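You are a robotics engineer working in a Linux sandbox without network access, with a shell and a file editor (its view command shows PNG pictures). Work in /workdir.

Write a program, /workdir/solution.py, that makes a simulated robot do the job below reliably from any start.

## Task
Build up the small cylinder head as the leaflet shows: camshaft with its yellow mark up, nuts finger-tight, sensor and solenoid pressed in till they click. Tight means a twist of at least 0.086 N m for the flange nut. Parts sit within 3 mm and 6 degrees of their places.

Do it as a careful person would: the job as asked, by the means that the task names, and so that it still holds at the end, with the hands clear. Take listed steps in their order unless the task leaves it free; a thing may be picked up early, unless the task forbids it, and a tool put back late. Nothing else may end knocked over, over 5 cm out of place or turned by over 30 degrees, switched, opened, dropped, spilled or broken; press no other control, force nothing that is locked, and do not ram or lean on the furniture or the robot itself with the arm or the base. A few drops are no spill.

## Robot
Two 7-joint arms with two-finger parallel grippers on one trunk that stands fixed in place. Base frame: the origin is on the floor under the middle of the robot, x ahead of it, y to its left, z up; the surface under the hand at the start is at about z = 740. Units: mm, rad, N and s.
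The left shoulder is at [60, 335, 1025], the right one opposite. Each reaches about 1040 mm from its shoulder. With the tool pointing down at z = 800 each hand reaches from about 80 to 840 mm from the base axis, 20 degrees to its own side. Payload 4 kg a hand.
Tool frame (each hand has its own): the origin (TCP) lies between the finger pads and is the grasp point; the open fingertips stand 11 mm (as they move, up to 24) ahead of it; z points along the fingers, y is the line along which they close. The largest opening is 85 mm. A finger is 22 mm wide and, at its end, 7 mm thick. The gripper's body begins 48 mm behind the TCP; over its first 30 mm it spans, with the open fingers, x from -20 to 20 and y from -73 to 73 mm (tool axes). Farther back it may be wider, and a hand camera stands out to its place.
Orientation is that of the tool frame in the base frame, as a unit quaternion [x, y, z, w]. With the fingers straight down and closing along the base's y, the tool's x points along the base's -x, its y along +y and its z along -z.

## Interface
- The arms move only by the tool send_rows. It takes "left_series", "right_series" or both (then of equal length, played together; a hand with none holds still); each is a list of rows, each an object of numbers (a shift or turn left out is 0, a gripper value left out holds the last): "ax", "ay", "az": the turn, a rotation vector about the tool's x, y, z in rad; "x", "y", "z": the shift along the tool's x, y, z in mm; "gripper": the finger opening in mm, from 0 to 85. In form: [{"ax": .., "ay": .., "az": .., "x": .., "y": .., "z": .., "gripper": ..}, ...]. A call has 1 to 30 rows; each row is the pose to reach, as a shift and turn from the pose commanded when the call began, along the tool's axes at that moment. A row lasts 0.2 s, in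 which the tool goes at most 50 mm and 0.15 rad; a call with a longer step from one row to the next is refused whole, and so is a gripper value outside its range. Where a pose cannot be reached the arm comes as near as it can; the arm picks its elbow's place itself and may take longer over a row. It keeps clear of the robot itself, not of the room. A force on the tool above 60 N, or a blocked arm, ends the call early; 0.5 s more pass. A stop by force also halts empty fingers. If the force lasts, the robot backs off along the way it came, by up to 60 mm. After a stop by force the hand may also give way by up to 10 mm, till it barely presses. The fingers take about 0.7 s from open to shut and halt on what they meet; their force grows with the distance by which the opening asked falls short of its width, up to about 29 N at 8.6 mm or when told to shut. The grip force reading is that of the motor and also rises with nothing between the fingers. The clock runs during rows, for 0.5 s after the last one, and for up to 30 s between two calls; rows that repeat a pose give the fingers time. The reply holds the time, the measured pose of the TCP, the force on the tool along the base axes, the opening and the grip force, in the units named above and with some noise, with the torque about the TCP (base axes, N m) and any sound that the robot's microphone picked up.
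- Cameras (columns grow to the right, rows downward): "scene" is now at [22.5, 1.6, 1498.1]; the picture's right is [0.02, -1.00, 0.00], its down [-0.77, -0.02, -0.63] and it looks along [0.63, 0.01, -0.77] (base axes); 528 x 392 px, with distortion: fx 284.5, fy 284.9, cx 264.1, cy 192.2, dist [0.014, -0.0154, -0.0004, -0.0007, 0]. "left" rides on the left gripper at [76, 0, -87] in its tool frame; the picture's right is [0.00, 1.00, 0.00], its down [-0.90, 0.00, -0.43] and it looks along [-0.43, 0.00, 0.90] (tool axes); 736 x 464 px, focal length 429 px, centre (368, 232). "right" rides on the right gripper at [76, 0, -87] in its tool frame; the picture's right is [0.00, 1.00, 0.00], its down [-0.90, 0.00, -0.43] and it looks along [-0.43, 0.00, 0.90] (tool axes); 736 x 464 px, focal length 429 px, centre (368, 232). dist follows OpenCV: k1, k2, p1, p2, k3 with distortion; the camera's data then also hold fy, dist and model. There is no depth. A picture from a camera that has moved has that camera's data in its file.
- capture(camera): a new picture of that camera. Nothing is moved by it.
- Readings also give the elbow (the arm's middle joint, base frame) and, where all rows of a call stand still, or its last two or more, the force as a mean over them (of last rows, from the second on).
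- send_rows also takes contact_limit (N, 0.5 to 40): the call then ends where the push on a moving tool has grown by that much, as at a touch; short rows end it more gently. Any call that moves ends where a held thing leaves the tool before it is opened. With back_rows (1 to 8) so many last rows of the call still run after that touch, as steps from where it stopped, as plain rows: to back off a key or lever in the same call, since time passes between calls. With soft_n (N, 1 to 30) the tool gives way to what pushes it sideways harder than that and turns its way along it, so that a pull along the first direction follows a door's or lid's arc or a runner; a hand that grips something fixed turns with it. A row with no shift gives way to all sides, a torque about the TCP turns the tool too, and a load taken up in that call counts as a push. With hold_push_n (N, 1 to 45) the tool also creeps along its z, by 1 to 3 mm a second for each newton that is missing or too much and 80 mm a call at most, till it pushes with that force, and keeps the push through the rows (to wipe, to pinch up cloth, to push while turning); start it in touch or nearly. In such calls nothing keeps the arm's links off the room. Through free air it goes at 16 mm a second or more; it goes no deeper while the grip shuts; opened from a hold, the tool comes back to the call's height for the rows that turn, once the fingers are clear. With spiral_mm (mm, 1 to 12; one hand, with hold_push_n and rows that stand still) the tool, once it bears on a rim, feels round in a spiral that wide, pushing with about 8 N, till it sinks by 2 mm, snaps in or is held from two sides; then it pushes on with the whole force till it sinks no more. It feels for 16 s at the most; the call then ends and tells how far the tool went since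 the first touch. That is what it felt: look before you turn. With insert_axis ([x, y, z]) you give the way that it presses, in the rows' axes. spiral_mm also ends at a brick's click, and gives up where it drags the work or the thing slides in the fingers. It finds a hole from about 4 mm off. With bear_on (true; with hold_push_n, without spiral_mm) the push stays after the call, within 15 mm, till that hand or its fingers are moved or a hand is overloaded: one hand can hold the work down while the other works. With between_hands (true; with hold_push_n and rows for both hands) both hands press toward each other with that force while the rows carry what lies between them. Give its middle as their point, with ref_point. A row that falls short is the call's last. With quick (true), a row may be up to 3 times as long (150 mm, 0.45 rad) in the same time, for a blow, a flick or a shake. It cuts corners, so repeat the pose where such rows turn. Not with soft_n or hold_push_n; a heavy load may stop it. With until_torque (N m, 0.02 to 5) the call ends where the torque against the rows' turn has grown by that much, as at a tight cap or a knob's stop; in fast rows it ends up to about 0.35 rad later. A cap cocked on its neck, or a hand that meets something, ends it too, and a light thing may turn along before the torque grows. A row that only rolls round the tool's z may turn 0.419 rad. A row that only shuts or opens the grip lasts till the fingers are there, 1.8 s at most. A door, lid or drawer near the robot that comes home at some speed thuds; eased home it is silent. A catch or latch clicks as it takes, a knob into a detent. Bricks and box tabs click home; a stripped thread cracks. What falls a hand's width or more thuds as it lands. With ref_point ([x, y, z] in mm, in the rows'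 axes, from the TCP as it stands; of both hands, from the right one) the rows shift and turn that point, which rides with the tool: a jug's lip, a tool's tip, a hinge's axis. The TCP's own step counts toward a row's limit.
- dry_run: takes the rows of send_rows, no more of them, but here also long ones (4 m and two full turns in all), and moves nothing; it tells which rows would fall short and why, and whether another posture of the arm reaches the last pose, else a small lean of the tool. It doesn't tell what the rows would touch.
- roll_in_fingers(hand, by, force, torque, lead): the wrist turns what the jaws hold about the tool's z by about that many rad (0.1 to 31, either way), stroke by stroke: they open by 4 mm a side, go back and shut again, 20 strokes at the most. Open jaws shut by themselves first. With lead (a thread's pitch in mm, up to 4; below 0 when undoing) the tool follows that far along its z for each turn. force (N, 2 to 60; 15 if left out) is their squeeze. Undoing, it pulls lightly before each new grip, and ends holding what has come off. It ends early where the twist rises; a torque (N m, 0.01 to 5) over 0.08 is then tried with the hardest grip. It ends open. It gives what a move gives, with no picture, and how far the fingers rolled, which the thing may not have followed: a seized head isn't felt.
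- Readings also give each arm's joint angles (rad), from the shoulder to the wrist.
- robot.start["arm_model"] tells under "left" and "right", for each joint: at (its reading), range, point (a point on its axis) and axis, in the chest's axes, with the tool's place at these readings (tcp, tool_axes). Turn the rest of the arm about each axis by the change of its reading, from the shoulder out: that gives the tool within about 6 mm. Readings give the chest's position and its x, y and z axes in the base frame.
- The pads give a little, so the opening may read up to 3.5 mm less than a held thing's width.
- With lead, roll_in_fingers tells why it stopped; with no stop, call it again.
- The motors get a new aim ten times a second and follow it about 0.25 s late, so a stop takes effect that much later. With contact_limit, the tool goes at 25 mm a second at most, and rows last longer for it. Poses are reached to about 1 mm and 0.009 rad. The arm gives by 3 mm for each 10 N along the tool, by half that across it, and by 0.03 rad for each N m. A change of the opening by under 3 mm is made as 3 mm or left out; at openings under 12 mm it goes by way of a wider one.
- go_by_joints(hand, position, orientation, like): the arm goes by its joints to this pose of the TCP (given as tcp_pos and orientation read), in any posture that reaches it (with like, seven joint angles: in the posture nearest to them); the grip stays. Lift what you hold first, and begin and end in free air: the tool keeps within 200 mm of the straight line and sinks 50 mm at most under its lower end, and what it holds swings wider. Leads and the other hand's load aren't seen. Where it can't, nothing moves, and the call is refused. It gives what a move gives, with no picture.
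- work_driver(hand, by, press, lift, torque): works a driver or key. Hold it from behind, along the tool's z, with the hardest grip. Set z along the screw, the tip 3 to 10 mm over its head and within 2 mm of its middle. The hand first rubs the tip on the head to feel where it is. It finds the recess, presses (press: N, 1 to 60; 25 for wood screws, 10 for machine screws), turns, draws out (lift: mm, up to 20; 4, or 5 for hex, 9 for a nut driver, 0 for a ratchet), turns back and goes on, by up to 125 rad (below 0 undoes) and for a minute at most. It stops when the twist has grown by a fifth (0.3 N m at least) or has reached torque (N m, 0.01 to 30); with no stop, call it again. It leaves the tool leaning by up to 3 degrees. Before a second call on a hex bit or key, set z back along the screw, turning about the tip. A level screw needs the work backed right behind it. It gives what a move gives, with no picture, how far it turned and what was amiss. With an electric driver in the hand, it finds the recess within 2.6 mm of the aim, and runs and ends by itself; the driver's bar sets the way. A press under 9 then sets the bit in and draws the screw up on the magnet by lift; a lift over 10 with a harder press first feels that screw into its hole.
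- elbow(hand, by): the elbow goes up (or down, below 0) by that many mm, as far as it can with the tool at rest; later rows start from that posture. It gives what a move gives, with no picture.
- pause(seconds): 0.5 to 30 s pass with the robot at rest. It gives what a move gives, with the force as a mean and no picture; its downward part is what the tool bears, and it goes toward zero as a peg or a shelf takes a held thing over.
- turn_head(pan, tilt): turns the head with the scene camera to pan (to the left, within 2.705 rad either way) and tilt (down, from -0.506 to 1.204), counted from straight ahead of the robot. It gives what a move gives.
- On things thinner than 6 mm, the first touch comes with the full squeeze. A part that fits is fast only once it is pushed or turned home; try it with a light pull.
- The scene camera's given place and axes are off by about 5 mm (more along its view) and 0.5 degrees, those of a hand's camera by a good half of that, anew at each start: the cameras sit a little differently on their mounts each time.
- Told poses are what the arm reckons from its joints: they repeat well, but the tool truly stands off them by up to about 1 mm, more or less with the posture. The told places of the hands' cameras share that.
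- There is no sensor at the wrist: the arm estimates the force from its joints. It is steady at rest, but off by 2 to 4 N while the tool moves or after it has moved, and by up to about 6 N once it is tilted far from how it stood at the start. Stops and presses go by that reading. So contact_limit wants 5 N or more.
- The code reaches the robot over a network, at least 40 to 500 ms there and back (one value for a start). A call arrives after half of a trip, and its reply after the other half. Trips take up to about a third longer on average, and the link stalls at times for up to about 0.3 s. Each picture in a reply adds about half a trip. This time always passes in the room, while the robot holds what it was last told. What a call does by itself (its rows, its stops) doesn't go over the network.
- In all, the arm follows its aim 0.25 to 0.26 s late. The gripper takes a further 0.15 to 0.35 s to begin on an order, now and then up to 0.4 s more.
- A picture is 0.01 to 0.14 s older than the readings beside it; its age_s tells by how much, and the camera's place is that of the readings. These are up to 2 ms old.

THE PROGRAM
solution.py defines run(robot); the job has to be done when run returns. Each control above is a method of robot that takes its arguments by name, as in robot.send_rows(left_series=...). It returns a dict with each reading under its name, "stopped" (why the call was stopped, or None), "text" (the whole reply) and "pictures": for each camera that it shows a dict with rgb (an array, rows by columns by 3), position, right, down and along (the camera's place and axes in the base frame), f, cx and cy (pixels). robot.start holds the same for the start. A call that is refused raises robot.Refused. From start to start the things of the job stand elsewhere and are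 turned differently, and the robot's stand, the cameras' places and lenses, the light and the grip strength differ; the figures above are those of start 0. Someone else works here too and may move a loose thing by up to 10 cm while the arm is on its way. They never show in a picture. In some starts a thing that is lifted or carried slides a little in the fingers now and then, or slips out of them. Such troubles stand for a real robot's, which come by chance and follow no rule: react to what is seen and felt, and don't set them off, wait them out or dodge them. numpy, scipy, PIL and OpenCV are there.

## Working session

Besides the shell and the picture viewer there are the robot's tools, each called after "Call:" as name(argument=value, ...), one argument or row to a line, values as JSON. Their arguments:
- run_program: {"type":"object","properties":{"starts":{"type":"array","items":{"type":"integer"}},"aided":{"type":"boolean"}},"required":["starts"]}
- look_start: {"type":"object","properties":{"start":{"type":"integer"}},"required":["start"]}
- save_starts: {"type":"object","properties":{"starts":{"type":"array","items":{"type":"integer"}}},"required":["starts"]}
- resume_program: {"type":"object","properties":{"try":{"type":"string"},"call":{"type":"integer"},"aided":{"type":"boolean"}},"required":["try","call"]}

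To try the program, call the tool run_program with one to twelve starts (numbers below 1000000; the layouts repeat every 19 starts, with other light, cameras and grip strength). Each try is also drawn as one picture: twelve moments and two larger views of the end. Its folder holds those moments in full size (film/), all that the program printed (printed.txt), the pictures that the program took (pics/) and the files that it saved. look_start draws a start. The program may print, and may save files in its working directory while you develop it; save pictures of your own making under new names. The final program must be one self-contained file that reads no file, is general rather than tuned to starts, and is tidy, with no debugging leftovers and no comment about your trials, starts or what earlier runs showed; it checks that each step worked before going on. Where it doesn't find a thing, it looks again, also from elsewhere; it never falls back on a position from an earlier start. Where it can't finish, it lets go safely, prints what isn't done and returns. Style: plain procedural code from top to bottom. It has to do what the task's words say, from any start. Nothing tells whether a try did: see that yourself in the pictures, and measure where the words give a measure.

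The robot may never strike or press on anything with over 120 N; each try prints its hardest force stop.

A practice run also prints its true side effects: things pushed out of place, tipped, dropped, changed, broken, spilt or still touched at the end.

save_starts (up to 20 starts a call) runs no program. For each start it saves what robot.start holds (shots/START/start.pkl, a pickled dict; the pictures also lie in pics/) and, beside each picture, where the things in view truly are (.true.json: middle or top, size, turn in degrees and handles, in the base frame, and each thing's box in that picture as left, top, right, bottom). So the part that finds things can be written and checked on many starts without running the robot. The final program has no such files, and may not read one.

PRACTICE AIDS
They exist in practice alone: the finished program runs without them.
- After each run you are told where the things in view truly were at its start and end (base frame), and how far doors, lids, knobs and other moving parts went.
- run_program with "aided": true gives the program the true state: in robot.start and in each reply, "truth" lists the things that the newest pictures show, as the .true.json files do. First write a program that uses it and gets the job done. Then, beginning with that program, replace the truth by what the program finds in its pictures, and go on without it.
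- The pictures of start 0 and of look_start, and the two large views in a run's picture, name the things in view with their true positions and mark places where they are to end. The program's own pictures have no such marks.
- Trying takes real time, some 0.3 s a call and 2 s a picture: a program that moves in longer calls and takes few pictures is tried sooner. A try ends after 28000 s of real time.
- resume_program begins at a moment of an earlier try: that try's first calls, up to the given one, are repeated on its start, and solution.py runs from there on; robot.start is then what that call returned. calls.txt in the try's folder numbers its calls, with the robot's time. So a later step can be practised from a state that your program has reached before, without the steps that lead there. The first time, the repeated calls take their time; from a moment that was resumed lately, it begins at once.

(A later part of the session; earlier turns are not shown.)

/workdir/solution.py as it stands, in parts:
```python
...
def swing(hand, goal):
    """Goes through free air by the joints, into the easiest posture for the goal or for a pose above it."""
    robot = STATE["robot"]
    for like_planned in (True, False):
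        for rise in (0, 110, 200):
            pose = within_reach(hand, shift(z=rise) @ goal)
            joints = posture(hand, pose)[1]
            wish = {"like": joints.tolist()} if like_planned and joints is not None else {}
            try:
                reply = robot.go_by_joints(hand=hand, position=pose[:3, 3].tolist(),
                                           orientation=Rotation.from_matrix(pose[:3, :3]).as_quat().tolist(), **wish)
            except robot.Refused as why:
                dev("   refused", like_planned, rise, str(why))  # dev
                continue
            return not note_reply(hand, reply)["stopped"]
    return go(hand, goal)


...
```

Call:
run_program(
  starts=[127,128,129,130,131,132],
  aided=true,
)

```text
start 127: the program ran to its end; ended at 788 s after 303 calls; force stops 0; side effects: none; picture: runs/017_start127/film.png
truly, at the start (base frame, mm): small cylinder head middle [604.0, -36.0, 804.0], turned -76.0 degrees; bucket tappet middle [785.0, -331.0, 752.0], turned -142.0 degrees; bucket tappet middle [478.0, -343.0, 752.0], turned -26.0 degrees; bucket tappet middle [561.0, -205.0, 752.0], turned -178.0 degrees; bucket tappet middle [496.0, -154.0, 752.0], turned -136.0 degrees; short camshaft middle [504.0, 231.0, 785.0], turned -86.0 degrees; camshaft bearing cap middle [597.0, 186.0, 750.0], turned 121.0 degrees; camshaft bearing cap middle [409.0, -18.0, 750.0], turned -86.0 degrees; flange nut middle [450.0, -271.0, 746.0], turned -13.0 degrees; flange nut middle [476.0, -59.0, 746.0], turned -8.0 degrees; flange nut middle [616.0, -426.0, 746.0], turned -87.0 degrees; flange nut middle [532.0, -482.0, 746.0], turned -154.0 degrees; cam sensor middle [421.0, -207.0, 752.0], turned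 -83.0 degrees; oil solenoid middle [604.0, -295.0, 758.0], turned 42.0 degrees; sensor stand middle [622.0, -300.0, 755.0], turned -101.0 degrees; camshaft rest middle [505.0, 216.0, 763.0], turned -86.0 degrees
truly, at the end (base frame, mm): small cylinder head middle [604.0, -36.0, 804.0], turned -76.0 degrees; bucket tappet middle [785.0, -331.0, 752.0], turned -142.0 degrees; bucket tappet middle [478.0, -343.0, 752.0], turned -26.0 degrees; bucket tappet middle [561.0, -205.0, 752.0], turned -178.0 degrees; bucket tappet middle [496.0, -154.0, 752.0], turned -136.0 degrees; short camshaft middle [614.0, -18.0, 839.0], turned -76.0 degrees; camshaft bearing cap middle [597.0, 186.0, 750.0], turned 121.0 degrees; camshaft bearing cap middle [409.0, -18.0, 750.0], turned -86.0 degrees; flange nut middle [450.0, -271.0, 746.0], turned -13.0 degrees; flange nut middle [476.0, -59.0, 746.0], turned -8.0 degrees; flange nut middle [616.0, -426.0, 746.0], turned -87.0 degrees; flange nut middle [532.0, -482.0, 746.0], turned -154.0 degrees; cam sensor middle [421.0, -207.0, 752.0], turned -83.0 degrees; oil solenoid middle [604.0, -295.0, 758.0], turned 42.0 degrees
The cylinder head is built up.

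start 128: the program ran to its end; ended at 996 s after 374 calls; force stops 0; side effects: none; picture: runs/017_start128/film.png
truly, at the start (base frame, mm): small cylinder head middle [607.0, 159.0, 804.0], turned -135.0 degrees; bucket tappet middle [689.0, 11.0, 752.0], turned 120.0 degrees; bucket tappet middle [622.0, -53.0, 752.0], turned 57.0 degrees; bucket tappet middle [619.0, -315.0, 752.0], turned 135.0 degrees; bucket tappet middle [733.0, -191.0, 752.0], turned -116.0 degrees; short camshaft middle [694.0, 450.0, 785.0], turned -94.0 degrees; camshaft bearing cap middle [462.0, 385.0, 750.0], turned -151.0 degrees; camshaft bearing cap middle [507.0, 309.0, 750.0], turned 95.0 degrees; flange nut middle [708.0, -313.0, 746.0], turned 122.0 degrees; flange nut middle [551.0, -307.0, 746.0], turned -4.0 degrees; flange nut middle [888.0, -213.0, 746.0], turned -165.0 degrees; flange nut middle [689.0, -69.0, 746.0], turned 116.0 degrees; cam sensor middle [762.0, -42.0, 753.0], turned 61.0 degrees; oil solenoid middle [787.0, 135.0, 752.0], turned 12.0 degrees; sensor stand middle [805.0, -109.0, 755.0], turned -73.0 degrees
truly, at the end (base frame, mm): small cylinder head middle [607.0, 159.0, 804.0], turned -135.0 degrees; bucket tappet middle [689.0, 11.0, 752.0], turned 120.0 degrees; bucket tappet middle [622.0, -53.0, 752.0], turned 57.0 degrees; bucket tappet middle [619.0, -315.0, 752.0], turned 135.0 degrees; bucket tappet middle [733.0, -191.0, 752.0], turned -116.0 degrees; short camshaft middle [628.0, 159.0, 839.0], turned -135.0 degrees; camshaft bearing cap middle [462.0, 385.0, 750.0], turned -151.0 degrees; camshaft bearing cap middle [507.0, 309.0, 750.0], turned 95.0 degrees; flange nut middle [551.0, -307.0, 746.0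], turned -4.0 degrees; flange nut middle [689.0, -69.0, 746.0], turned 116.0 degrees; cam sensor middle [762.0, -42.0, 753.0], turned 61.0 degrees; oil solenoid middle [787.0, 135.0, 752.0], turned 12.0 degrees
The cylinder head is built up.

start 129: the program ran to its end; ended at 840 s after 320 calls; force stops 0; side effects: none; picture: runs/017_start129/film.png
truly, at the start (base frame, mm): small cylinder head middle [474.0, 125.0, 804.0], turned 85.0 degrees; bucket tappet middle [330.0, -106.0, 752.0], turned -52.0 degrees; bucket tappet middle [367.0, 144.0, 752.0], turned -94.0 degrees; bucket tappet middle [349.0, -306.0, 752.0], turned 124.0 degrees; bucket tappet middle [460.0, -171.0, 752.0], turned 84.0 degrees; short camshaft middle [409.0, 417.0, 785.0], turned -106.0 degrees; camshaft bearing cap middle [284.0, 337.0, 750.0], turned 25.0 degrees; camshaft bearing cap middle [662.0, 344.0, 750.0], turned -176.0 degrees; flange nut middle [471.0, -261.0, 746.0], turned 72.0 degrees; flange nut middle [443.0, -113.0, 746.0], turned 21.0 degrees; flange nut middle [584.0, -313.0, 746.0], turned -154.0 degrees; flange nut middle [581.0, -157.0, 746.0], turned -127.0 degrees; cam sensor middle [389.0, -34.0, 752.0], turned 103.0 degrees; oil solenoid middle [584.0, -37.0, 752.0], turned 12.0 degrees; sensor stand middle [520.0, -174.0, 755.0], turned -91.0 degrees; camshaft rest middle [405.0, 403.0, 763.0], turned -106.0 degrees
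truly, at the end (base frame, mm): small cylinder head middle [474.0, 125.0, 804.0], turned 85.0 degrees; bucket tappet middle [330.0, -106.0, 752.0], turned -52.0 degrees; bucket tappet middle [367.0, 144.0, 752.0], turned -94.0 degrees; bucket tappet middle [349.0, -306.0, 752.0], turned 124.0 degrees; bucket tappet middle [460.0, -171.0, 752.0], turned 84.0 degrees; short camshaft middle [459.0, 112.0, 839.0], turned 85.0 degrees; camshaft bearing cap middle [284.0, 337.0, 750.0], turned 25.0 degrees; camshaft bearing cap middle [662.0, 344.0, 750.0], turned -176.0 degrees; flange nut middle [471.0, -261.0, 746.0], turned 72.0 degrees; flange nut middle [443.0, -113.0, 746.0], turned 21.0 degrees; cam sensor middle [389.0, -34.0, 752.0], turned 104.0 degrees; oil solenoid middle [584.0, -37.0, 752.0], turned 12.0 degrees; camshaft rest middle [402.0, 405.0, 763.0], turned -105.0 degrees
The cylinder head is built up.

start 130: the program ran to its end; ended at 812 s after 330 calls; force stops 0; side effects: none; picture: runs/017_start130/film.png
truly, at the start (base frame, mm): small cylinder head middle [533.0, -32.0, 804.0], turned -78.0 degrees; bucket tappet middle [419.0, -12.0, 752.0], turned -177.0 degrees; bucket tappet middle [727.0, -297.0, 752.0], turned -84.0 degrees; bucket tappet middle [541.0, -315.0, 752.0], turned 43.0 degrees; bucket tappet middle [446.0, -362.0, 752.0], turned -140.0 degrees; short camshaft middle [449.0, 294.0, 785.0], turned -90.0 degrees; camshaft bearing cap middle [676.0, 354.0, 750.0], turned 136.0 degrees; camshaft bearing cap middle [595.0, 159.0, 750.0], turned -142.0 degrees; flange nut middle [714.0, -206.0, 746.0], turned 97.0 degrees; flange nut middle [435.0, -317.0, 746.0], turned -144.0 degrees; flange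 nut middle [664.0, -100.0, 746.0], turned -9.0 degrees; flange nut middle [695.0, -422.0, 746.0], turned 97.0 degrees; cam sensor middle [530.0, -224.0, 752.0], turned -10.0 degrees; oil solenoid middle [481.0, -234.0, 752.0], turned 111.0 degrees; camshaft rest middle [449.0, 279.0, 763.0], turned -90.0 degrees; leaflet middle [845.0, 91.0, 849.0], turned -88.0 degrees
truly, at the end (base frame, mm): small cylinder head middle [533.0, -32.0, 804.0], turned -78.0 degrees; bucket tappet middle [419.0, -12.0, 752.0], turned -177.0 degrees; bucket tappet middle [727.0, -297.0, 752.0], turned -84.0 degrees; bucket tappet middle [541.0, -315.0, 752.0], turned 43.0 degrees; bucket tappet middle [446.0, -362.0, 752.0], turned -140.0 degrees; short camshaft middle [543.0, -14.0, 839.0], turned -78.0 degrees; camshaft bearing cap middle [676.0, 354.0, 750.0], turned 136.0 degrees; camshaft bearing cap middle [595.0, 159.0, 750.0], turned -142.0 degrees; flange nut middle [714.0, -206.0, 746.0], turned 97.0 degrees; flange nut middle [435.0, -317.0, 746.0], turned -144.0 degrees; flange nut middle [695.0, -422.0, 746.0], turned 97.0 degrees; cam sensor middle [530.0, -224.0, 752.0], turned -10.0 degrees; oil solenoid middle [481.0, -234.0, 752.0], turned 111.0 degrees; camshaft rest middle [446.0, 279.0, 763.0], turned -90.0 degrees
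The cylinder head is built up.

start 131: the program ran to its end; ended at 817 s after 314 calls; force stops 0; side effects: none; picture: runs/017_start131/film.png
truly, at the start (base frame, mm): small cylinder head middle [545.0, 65.0, 804.0], turned -92.0 degrees; bucket tappet middle [649.0, 0.0, 752.0], turned 74.0 degrees; bucket tappet middle [392.0, 130.0, 752.0], turned -75.0 degrees; bucket tappet middle [358.0, -251.0, 752.0], turned -141.0 degrees; bucket tappet middle [566.0, -437.0, 752.0], turned -23.0 degrees; short camshaft middle [619.0, 376.0, 785.0], turned -93.0 degrees; camshaft bearing cap middle [498.0, 248.0, 750.0], turned 7.0 degrees; camshaft bearing cap middle [548.0, 449.0, 750.0], turned -173.0 degrees; flange nut middle [431.0, 19.0, 746.0], turned -84.0 degrees; flange nut middle [504.0, -97.0, 746.0], turned 130.0 degrees; flange nut middle [637.0, -47.0, 746.0], turned 111.0 degrees; flange nut middle [358.0, -202.0, 746.0], turned -49.0 degrees; cam sensor middle [598.0, -189.0, 758.0], turned -92.0 degrees; oil solenoid middle [483.0, -261.0, 752.0], turned -78.0 degrees; camshaft rest middle [619.0, 361.0, 763.0], turned -93.0 degrees; sensor stand middle [611.0, -185.0, 755.0], turned -98.0 degrees
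truly, at the end (base frame, mm): small cylinder head middle [545.0, 65.0, 804.0], turned -92.0 degrees; bucket tappet middle [649.0, 0.0, 752.0], turned 74.0 degrees; bucket tappet middle [392.0, 130.0, 752.0], turned -75.0 degrees; bucket tappet middle [358.0, -251.0, 752.0], turned -141.0 degrees; bucket tappet middle [566.0, -437.0, 752.0], turned -23.0 degrees; short camshaft middle [560.0, 80.0, 839.0], turned -92.0 degrees; camshaft bearing cap middle [498.0, 248.0, 750.0], turned 7.0 degrees; camshaft bearing cap middle [548.0, 449.0, 750.0], turned -173.0 degrees; flange nut middle [431.0, 19.0, 746.0], turned -84.0 degrees; flange nut middle [504.0, -97.0, 746.0], turned 130.0 degrees; flange nut middle [637.0, -47.0, 746.0], turned 111.0 degrees; flange nut middle [358.0, -202.0, 746.0], turned -49.0 degrees; cam sensor middle [598.0, -189.0, 758.0], turned -92.0 degrees; oil solenoid middle [483.0, -261.0, 752.0], turned -78.0 degrees; camshaft rest middle [617.0, 363.0, 763.0], turned -92.0 degrees
The cylinder head is built up.

start 132: the program ran to its end; ended at 760 s after 297 calls; force stops 0; side effects: none; picture: runs/017_start132/film.png
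truly, at the start (base frame, mm): small cylinder head middle [566.0, 85.0, 804.0], turned 77.0 degrees; bucket tappet middle [563.0, -155.0, 752.0], turned -150.0 degrees; bucket tappet middle [503.0, -178.0, 752.0], turned 71.0 degrees; bucket tappet middle [505.0, -377.0, 752.0], turned 129.0 degrees; bucket tappet middle [673.0, -324.0, 752.0], turned -147.0 degrees; short camshaft middle [614.0, 381.0, 785.0], turned -82.0 degrees; camshaft bearing cap middle [489.0, 327.0, 750.0], turned -94.0 degrees; camshaft bearing cap middle [501.0, 465.0, 750.0], turned 34.0 degrees; flange nut middle [619.0, -96.0, 746.0], turned 32.0 degrees; flange nut middle [636.0, -132.0, 746.0], turned -69.0 degrees; flange nut middle [525.0, -88.0, 746.0], turned 124.0 degrees; flange nut middle [836.0, -284.0, 746.0], turned -51.0 degrees; cam sensor middle [709.0, 161.0, 752.0], turned -74.0 degrees; oil solenoid middle [527.0, -290.0, 752.0], turned -6.0 degrees; sensor stand middle [711.0, -198.0, 755.0], turned -82.0 degrees; camshaft rest middle [616.0, 366.0, 763.0], turned -82.0 degrees
truly, at the end (base frame, mm): small cylinder head middle [566.0, 85.0, 804.0], turned 77.0 degrees; bucket tappet middle [563.0, -155.0, 752.0], turned -150.0 degrees; bucket tappet middle [503.0, -178.0, 752.0], turned 71.0 degrees; bucket tappet middle [505.0, -377.0, 752.0], turned 129.0 degrees; bucket tappet middle [673.0, -324.0, 752.0], turned -147.0 degrees; short camshaft middle [549.0, 74.0, 839.0], turned 77.0 degrees; camshaft bearing cap middle [489.0, 327.0, 750.0], turned -94.0 degrees; camshaft bearing cap middle [501.0, 465.0, 750.0], turned 34.0 degrees; flange nut middle [619.0, -96.0, 746.0], turned 32.0 degrees; flange nut middle [636.0, -132.0, 746.0], turned -69.0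 degrees; cam sensor middle [709.0, 161.0, 752.0], turned -74.0 degrees; oil solenoid middle [527.0, -290.0, 752.0], turned -6.0 degrees; camshaft rest middle [614.0, 368.0, 763.0], turned -82.0 degrees
The cylinder head is built up.
```

```bash
cd /workdir; for d in runs/017*; do echo == $d; grep -E "DEVDROP|HUNT|PLAN|NOT|LOST|MARK|END camshaft|SPIRAL" $d/log.txt | cut -c1-150; done
```

```text
== runs/017_start127
 109.5 DEVDROP roll 128.8
 231.7 DEVDROP plan 3.92 <[410 80 740] [-30 0 0]>
 318.5    HUNT camshaft [409.56 54.95 752] 21 4 -> [399.95 64.42 760.71] [0.88 -0.48 -0] 0.5 true [399 64 756] tilt 180
 357.6 PLAN camshaft 1.94 left <[503.38 233.54 763.07] [-85.21 0 0.01]> 23 [151.18 -0 0] [0 0]
 437.8    HUNT camshaft [503.52 234.4 785.08] 21 4 -> [503.54 234.44 785.35] [0.08 -1 -0] 0.55 true [503 234 785] tilt 180
 662.4    HUNT camshaft [503.64 233.19 785.01] 21 4 -> [503.55 233.01 785.32] [0.09 -1 -0] 0.53 true [503 233 785] tilt 2
 699.9 PLAN camshaft 0.4 left seat
 761.9    MARK left -0.81 0.52 [0.3 0.56 0.03] true [614 -18 839] tilt 1
 779.0 END camshaft [-16 13 99] 1
== runs/017_start128
  99.4 DEVDROP roll 118.37
 191.5 DEVDROP plan 3.92 <[530 -30 740] [120 0 0]>
 280.6    HUNT camshaft [552.27 -61.81 752] 21 4 -> [542.04 -51.13 762.96] [-0.49 0.87 -0.03] 0.24 true [535 -40 762] tilt 120
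 353.4    HUNT camshaft [572.01 -97.09 752] 21 4 -> [575.4 -110.45 765.46] [0.49 -0.87 0.04] 0.28 true [535 -40 762] tilt 120
 413.1    HUNT camshaft [530.03 -29.72 760] 76 4 -> [536.4 -40.66 766.05] [-0.49 0.87 -0.04] 0.46 true [535 -40 762] tilt 120
 452.5 PLAN camshaft 2.27 left <[693.28 451.37 762.47] [-94 0.02 0]> 23 [119.54 -5.73 -0] [0 0]
 536.2    HUNT camshaft [693.42 450.16 784.73] 21 4 -> [693.28 450.3 784.43] [-0.07 -1 -0] 0.59 true [694 450 785] tilt 112
 744.2    HUNT camshaft [693.41 450.64 784.52] 21 4 -> [693.58 450.73 784.46] [-0.07 -1 -0] 0.58 true [694 450 785] tilt 70
 883.1    HUNT camshaft [693.46 450.55 784.63] 21 4 -> [693.65 450.61 784.57] [-0.07 -1 -0] 0.58 true [694 450 785] tilt 1
 921.1 PLAN camshaft 0.23 left seat
 978.9    MARK left -0.61 0.54 [0.34 0.27 0.04] true [628 159 839] tilt 1
 988.3 END camshaft [-15 15 100] 1
== runs/017_start129
 108.9 DEVDROP roll -104.83
 199.0 DEVDROP plan 4.07 <[310 50 740] [90 0 0]>
 288.1    HUNT camshaft [275.07 3.84 752] 21 4 -> [275.25 -6.33 759.09] [0.06 1 -0.02] 0.18 true [278 39 758] tilt 170
 356.4    HUNT camshaft [310.24 50.3 760] 76 4 -> [278.07 39.36 758.38] [0.06 1 -0.02] 0.47 true [278 39 758] tilt 170
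 395.1 PLAN camshaft 2.28 left <[407.34 418.64 763.04] [-105.78 0.01 0]> 23 [86.59 -5.73 0] [0 0]
 476.8    HUNT camshaft [407.43 419.71 784.79] 21 4 -> [407.49 419.54 785.04] [-0.27 -0.96 -0] 0.6 true [408 420 785] tilt 172
 688.9    HUNT camshaft [406.36 418.28 784.83] 21 4 -> [406.41 417.97 784.77] [-0.26 -0.97 -0] 0.57 true [407 418 785] tilt 6
 731.6 PLAN camshaft 0.47 left seat
 792.1    MARK left -2.13 0.5 [-0.38 0.58 0.06] true [459 112 839] tilt 1
 821.2    MARK left -0.61 0.54 [-0.17 0.61 0.05] true [459 112 839] tilt 0
 832.3 END camshaft [-15 14 99] 0
== runs/017_start130
  98.5 DEVDROP roll -117.93
 181.6 DEVDROP plan 3.91 <[390 100 740] [30 0 0]>
 264.1    HUNT camshaft [370.39 113.05 752] 21 4 -> [377.49 121.24 760.18] [0.88 0.47 -0.01] 0.52 true [378 121 756] tilt 180
 301.9 PLAN camshaft 1.95 left <[447.27 263.05 763.16] [89.75 0.02 -0]> 23 [28.01 0 0] [0 0]
 330.1 NOT TAKEN
 378.8    HUNT camshaft [373.29 113.35 752] 21 4 -> [378.24 120.06 760.24] [0.88 0.47 -0.01] 0.52 true [379 120 756] tilt 180
 416.5 PLAN camshaft 3.92 left <[447.19 292.94 763.26] [-90.24 -0.02 0.01]> 23 [-152.06 0 0] [0 0]
 489.0    HUNT camshaft [446.64 292.63 785.08] 21 4 -> [446.89 292.53 784.99] [0 -1 0] 0.62 true [447 293 785] tilt 180
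 695.2    HUNT camshaft [446.23 291.56 785.03] 21 4 -> [446.47 291.49 785.16] [0 -1 0] 0.59 true [447 292 785] tilt 3
 732.0 PLAN camshaft 0.3 left seat
 788.7    MARK left -1.55 0.6 [-0.35 0.19 0.04] true [543 -14 839] tilt 2
 804.0 END camshaft [-15 14 99] 2
== runs/017_start131
  99.7 DEVDROP roll 139.2
 204.9 DEVDROP plan 4.02 <[380 0 740] [60 0 0]>
 297.6    HUNT camshaft [371.16 -34.92 752] 21 4 -> [379.13 -16.58 761.57] [-0.49 -0.87 0.01] 0.18 true [386 -4 758] tilt 171
 374.6    HUNT camshaft [380.23 0.8 760] 76 4 -> [386.2 -3.46 758.4] [0.5 0.87 -0.02] 0.48 true [386 -4 758] tilt 171
 420.1 PLAN camshaft 2.25 left <[618.21 378.07 762.63] [-92.6 -0.01 0.01]> 23 [-119.94 14.32 0] [0 0]
 501.8    HUNT camshaft [618.16 376.99 785] 21 4 -> [618.16 376.93 785.04] [-0.05 -1 0] 0.61 true [618 377 785] tilt 172
 710.9    HUNT camshaft [617.76 376.47 785] 21 4 -> [617.92 376.47 785.08] [-0.05 -1 0] 0.56 true [618 376 785] tilt 9
 747.9 PLAN camshaft 0.83 left seat
 799.7    MARK left -0.17 0.52 [-0.14 0.07 0.04] true [560 80 839] tilt 1
 809.0 END camshaft [-14 14 99] 1
== runs/017_start132
 104.9 DEVDROP roll 147.92
 219.2 DEVDROP plan 4.43 <[440 220 740] [30 0 0]>
 307.0    HUNT camshaft [457.88 219.15 752] 21 4 -> [444.15 213.99 760.32] [0.86 0.5 -0] 0.46 true [445 214 756] tilt 180
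 346.1 PLAN camshaft 1.98 left <[615.87 353.33 762.08] [98.51 -0.01 -0.01]> 23 [30.17 -0 0] [0 0]
 422.6    HUNT camshaft [615.65 353.66 784.45] 21 4 -> [616.07 353.54 784.89] [-0.15 0.99 0] 0.57 true [617 353 785] tilt 180
 644.8    HUNT camshaft [615.14 354.02 784.36] 21 4 -> [615.65 353.92 784.63] [-0.15 0.99 -0] 0.54 true [616 354 785] tilt 3
 682.4 PLAN camshaft 0.55 left seat
 740.7    MARK left 0.72 0.48 [0.35 0.57 0.05] true [549 74 839] tilt 2
 751.6 END camshaft [-15 14 100] 2
```

```bash
cd /workdir/dev; cat > final.py <<'E'
import glob,re
s=''.join(open(f).read().rstrip('\n')+'\n\n\n' for f in sorted(glob.glob('/workdir/dev/s[0-9]_*.py')))
s='\n'.join(l for l in s.split('\n') if not l.endswith('# dev'))
s=s.replace('except robot.Refused as why:\n                continue','except robot.Refused:\n                continue')
s=re.sub(r'\n{4,}','\n\n\n',s).rstrip('\n')+'\n'
compile(s,'solution.py','exec'); open('/workdir/solution.py','w').write(s)
E
python3 final.py; wc -l ../solution.py; grep -n "dev" ../solution.py; for f in s[0-9]_*.py; do grep -v "# dev$" $f | awk -v f=$f 'length>120{print f": "$0}'; done
```

```text
2037 ../solution.py
s1_shapes.py:         [ring(z, radius, y=y, pitch=1.2) for y in (-24, 24) for z, radius in ((20, 4.38), (19.3, 9.1), (0, 4.38), (0, 9.1))]
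s3_find.py: COUNTS = {"head": 1, "leaflet": 1, "stand": 1, "camshaft": 1, "solenoid": 1, "sensor": 1, "cap": 2, "tappet": 4, "nut": 4}
s3_find.py:         corners = np.array([(-210, 130), (-210, 0), (210, 0), (210, 130)]) + margin * np.array([(-1, 0), (-1, -1), (1, -1), (1, 0)])
s3_find.py:         found = [thing for way in WAYS if way["kind"] in set(group) & set(kinds) for thing in guesses(way, shot, covered)]
s3_hunt.py:         across, down = np.take_along_axis(shot["slopes"], strengths.argmax(2)[..., None, None], 3)[..., 0].transpose(2, 0, 1)
s3_hunt.py:         maps = np.clip(strengths.max(2) / 10 - 0.15, 0, 1) * np.maximum(np.cos(2 * (np.arctan2(down, across) - directions)), 0) ** 3
s3_hunt.py:     step, lowest = {"nut": (0.4, 0), "tappet": (0.26, 0), "cap": (0.17, 0.7), "camshaft": (0.045, 1.3)}.get(kind, (0.16, 0))
s3_hunt.py:     axes = [turn(z=yaw) @ turn(y=tilt) for tilt in np.linspace(lowest, highest, 1 + 2 * round((highest - lowest) / step / 2))
s3_hunt.py:     rolls = {"cap": [turn(z=a) @ turn(x=pi / 2) for a in np.arange(12) * pi / 6], "nut": [turn(z=a) for a in np.arange(3) * pi / 9]}
s4_motion.py:     length, across = norm(span), max(0, *(-ARMS[hand]["side"] * y for y in (pose[1, 3], span[1] + ARMS[hand]["shoulder"][1])))
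s4_motion.py:             cost = (3 * (swivel - 0.3) ** 2 + max(0, (abs(joints[5]) - 1.6) / 0.3) ** 2 + 30 * max(0, 0.25 - joints[1]) ** 2
s5_plan.py:     return [cv2.dilate(layers, cv2.getStructuringElement(cv2.MORPH_ELLIPSE, (2 * margin + 1,) * 2)) for margin, _ in MARGINS]
s5_plan.py:     return np.vstack([skin(solid, 14, 3) if solid["middle"][2] < -70 else skin(solid, 7) for solid in gripper_solids(gap)])
s5_plan.py:     poses = [pointing([np.interp(s * lengths[-1], lengths, stops[:, k]) for k in (0, 1)], *(first + change * s)) for s in shares]
s5_plan.py: PLAY = {"tappet": (0, 0), "camshaft": (2, 0.2), "cap": (0.5, 0.08), "nut": (0, 0), "solenoid": (5, 0.24), "sensor": (5, 0.24)}
s5_plan.py:             cost, seat = min(((easiest(hand, grip, alike(kind, the("head")["pose"] @ seat, True), maps, ENTRY[kind])[0], seat)
s5_plan.py:     room = cv2.distanceTransform(np.uint8(BARE & (sample(heights, TABLE_GRID[..., :2] - MAP_CORNER) == 0)), cv2.DIST_L2, 5) * 10
s5_plan.py:     return turn(z=yaw) @ shift(*-apply(pose, form["middle"])[:2], fall - lowest) @ pose, angle_between(tool[2, :3], up), fall
s5_plan.py:         picks += [with_pick({"hand": hand, "grip": grip, "seat": None, "cost": cost}, [thing["pose"]], maps) for hand in HANDS]
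s5_plan.py:     picks = [pick for hand in HANDS for pick in sorted((p for p in picks if p["hand"] == hand), key=lambda p: p["cost"])[:8]]
s5_plan.py:         plans.append(with_pick({"hand": hand, "grip": grip, "seat": None, "spot": spot, "cost": cost}, [camshaft["pose"]], maps))
s5_plan.py:         moves += [(len(other_holds({**thing, "pose": shift(*way * length) @ thing["pose"]}, maps)) + length / 100, way * length)
s6_look.py:          for x, y in ((560, -150), (400, -330), (650, -400), (780, -150), (400, 0), (560, 200), (400, 350), (650, 420), (780, 150))]
s6_look.py:         rounds.append((hand, [view_of(hand, point, inwards + aside, nearest, (0.45, 0.25, 0), maps) for aside in (-2.3, -0.8, 0.8, 2.3)]))
s6_look.py:         points = [*apply(the("head")["pose"], [(x, 0, 75) for x in (-75, 0, 75)]), *map(centre_of, of_kind("stand") + of_kind("rest"))]
s7_handle.py:     send(hand, [shift(*(start[:3, 3] - goal[:3, 3]) * (1 - k / count)) @ goal for k in range(1, count + 1)], contact_limit=limit)
s7_handle.py:     fits = [fit(SHAPES[kind], best_match(SHAPES[kind], believed, pads @ moves @ inv(pads), shot)[0], [shot], slack, axes=pads,
s7_handle.py:             for moves, slack in ((nudges, (1, 0.4, 0.3, 0.01, 0.02, 0.02)), (slides, (0.3 + aside, 0.4, 1, 0.01, 0.02, 0.02)))]
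s7_handle.py:     """Brings the handier hand to just above the seated part; gives it, and its pose with the fingertips at the point."""
s7_handle.py:     options = [(hand, pointing(point, yaw) @ shift(z=-fingertip(width))) for hand in HANDS for yaw in np.arange(24) * pi / 12]
s7_handle.py:     options = [(hand, *view_of(hand, point, yaw, nearest, (0,), maps)) for hand in HANDS for yaw in np.arange(8) * pi / 4]
s7_handle.py:     """Turns a camshaft that lies on its rest, stroke by stroke, till its mark should be on top; it is then looked at anew."""
```

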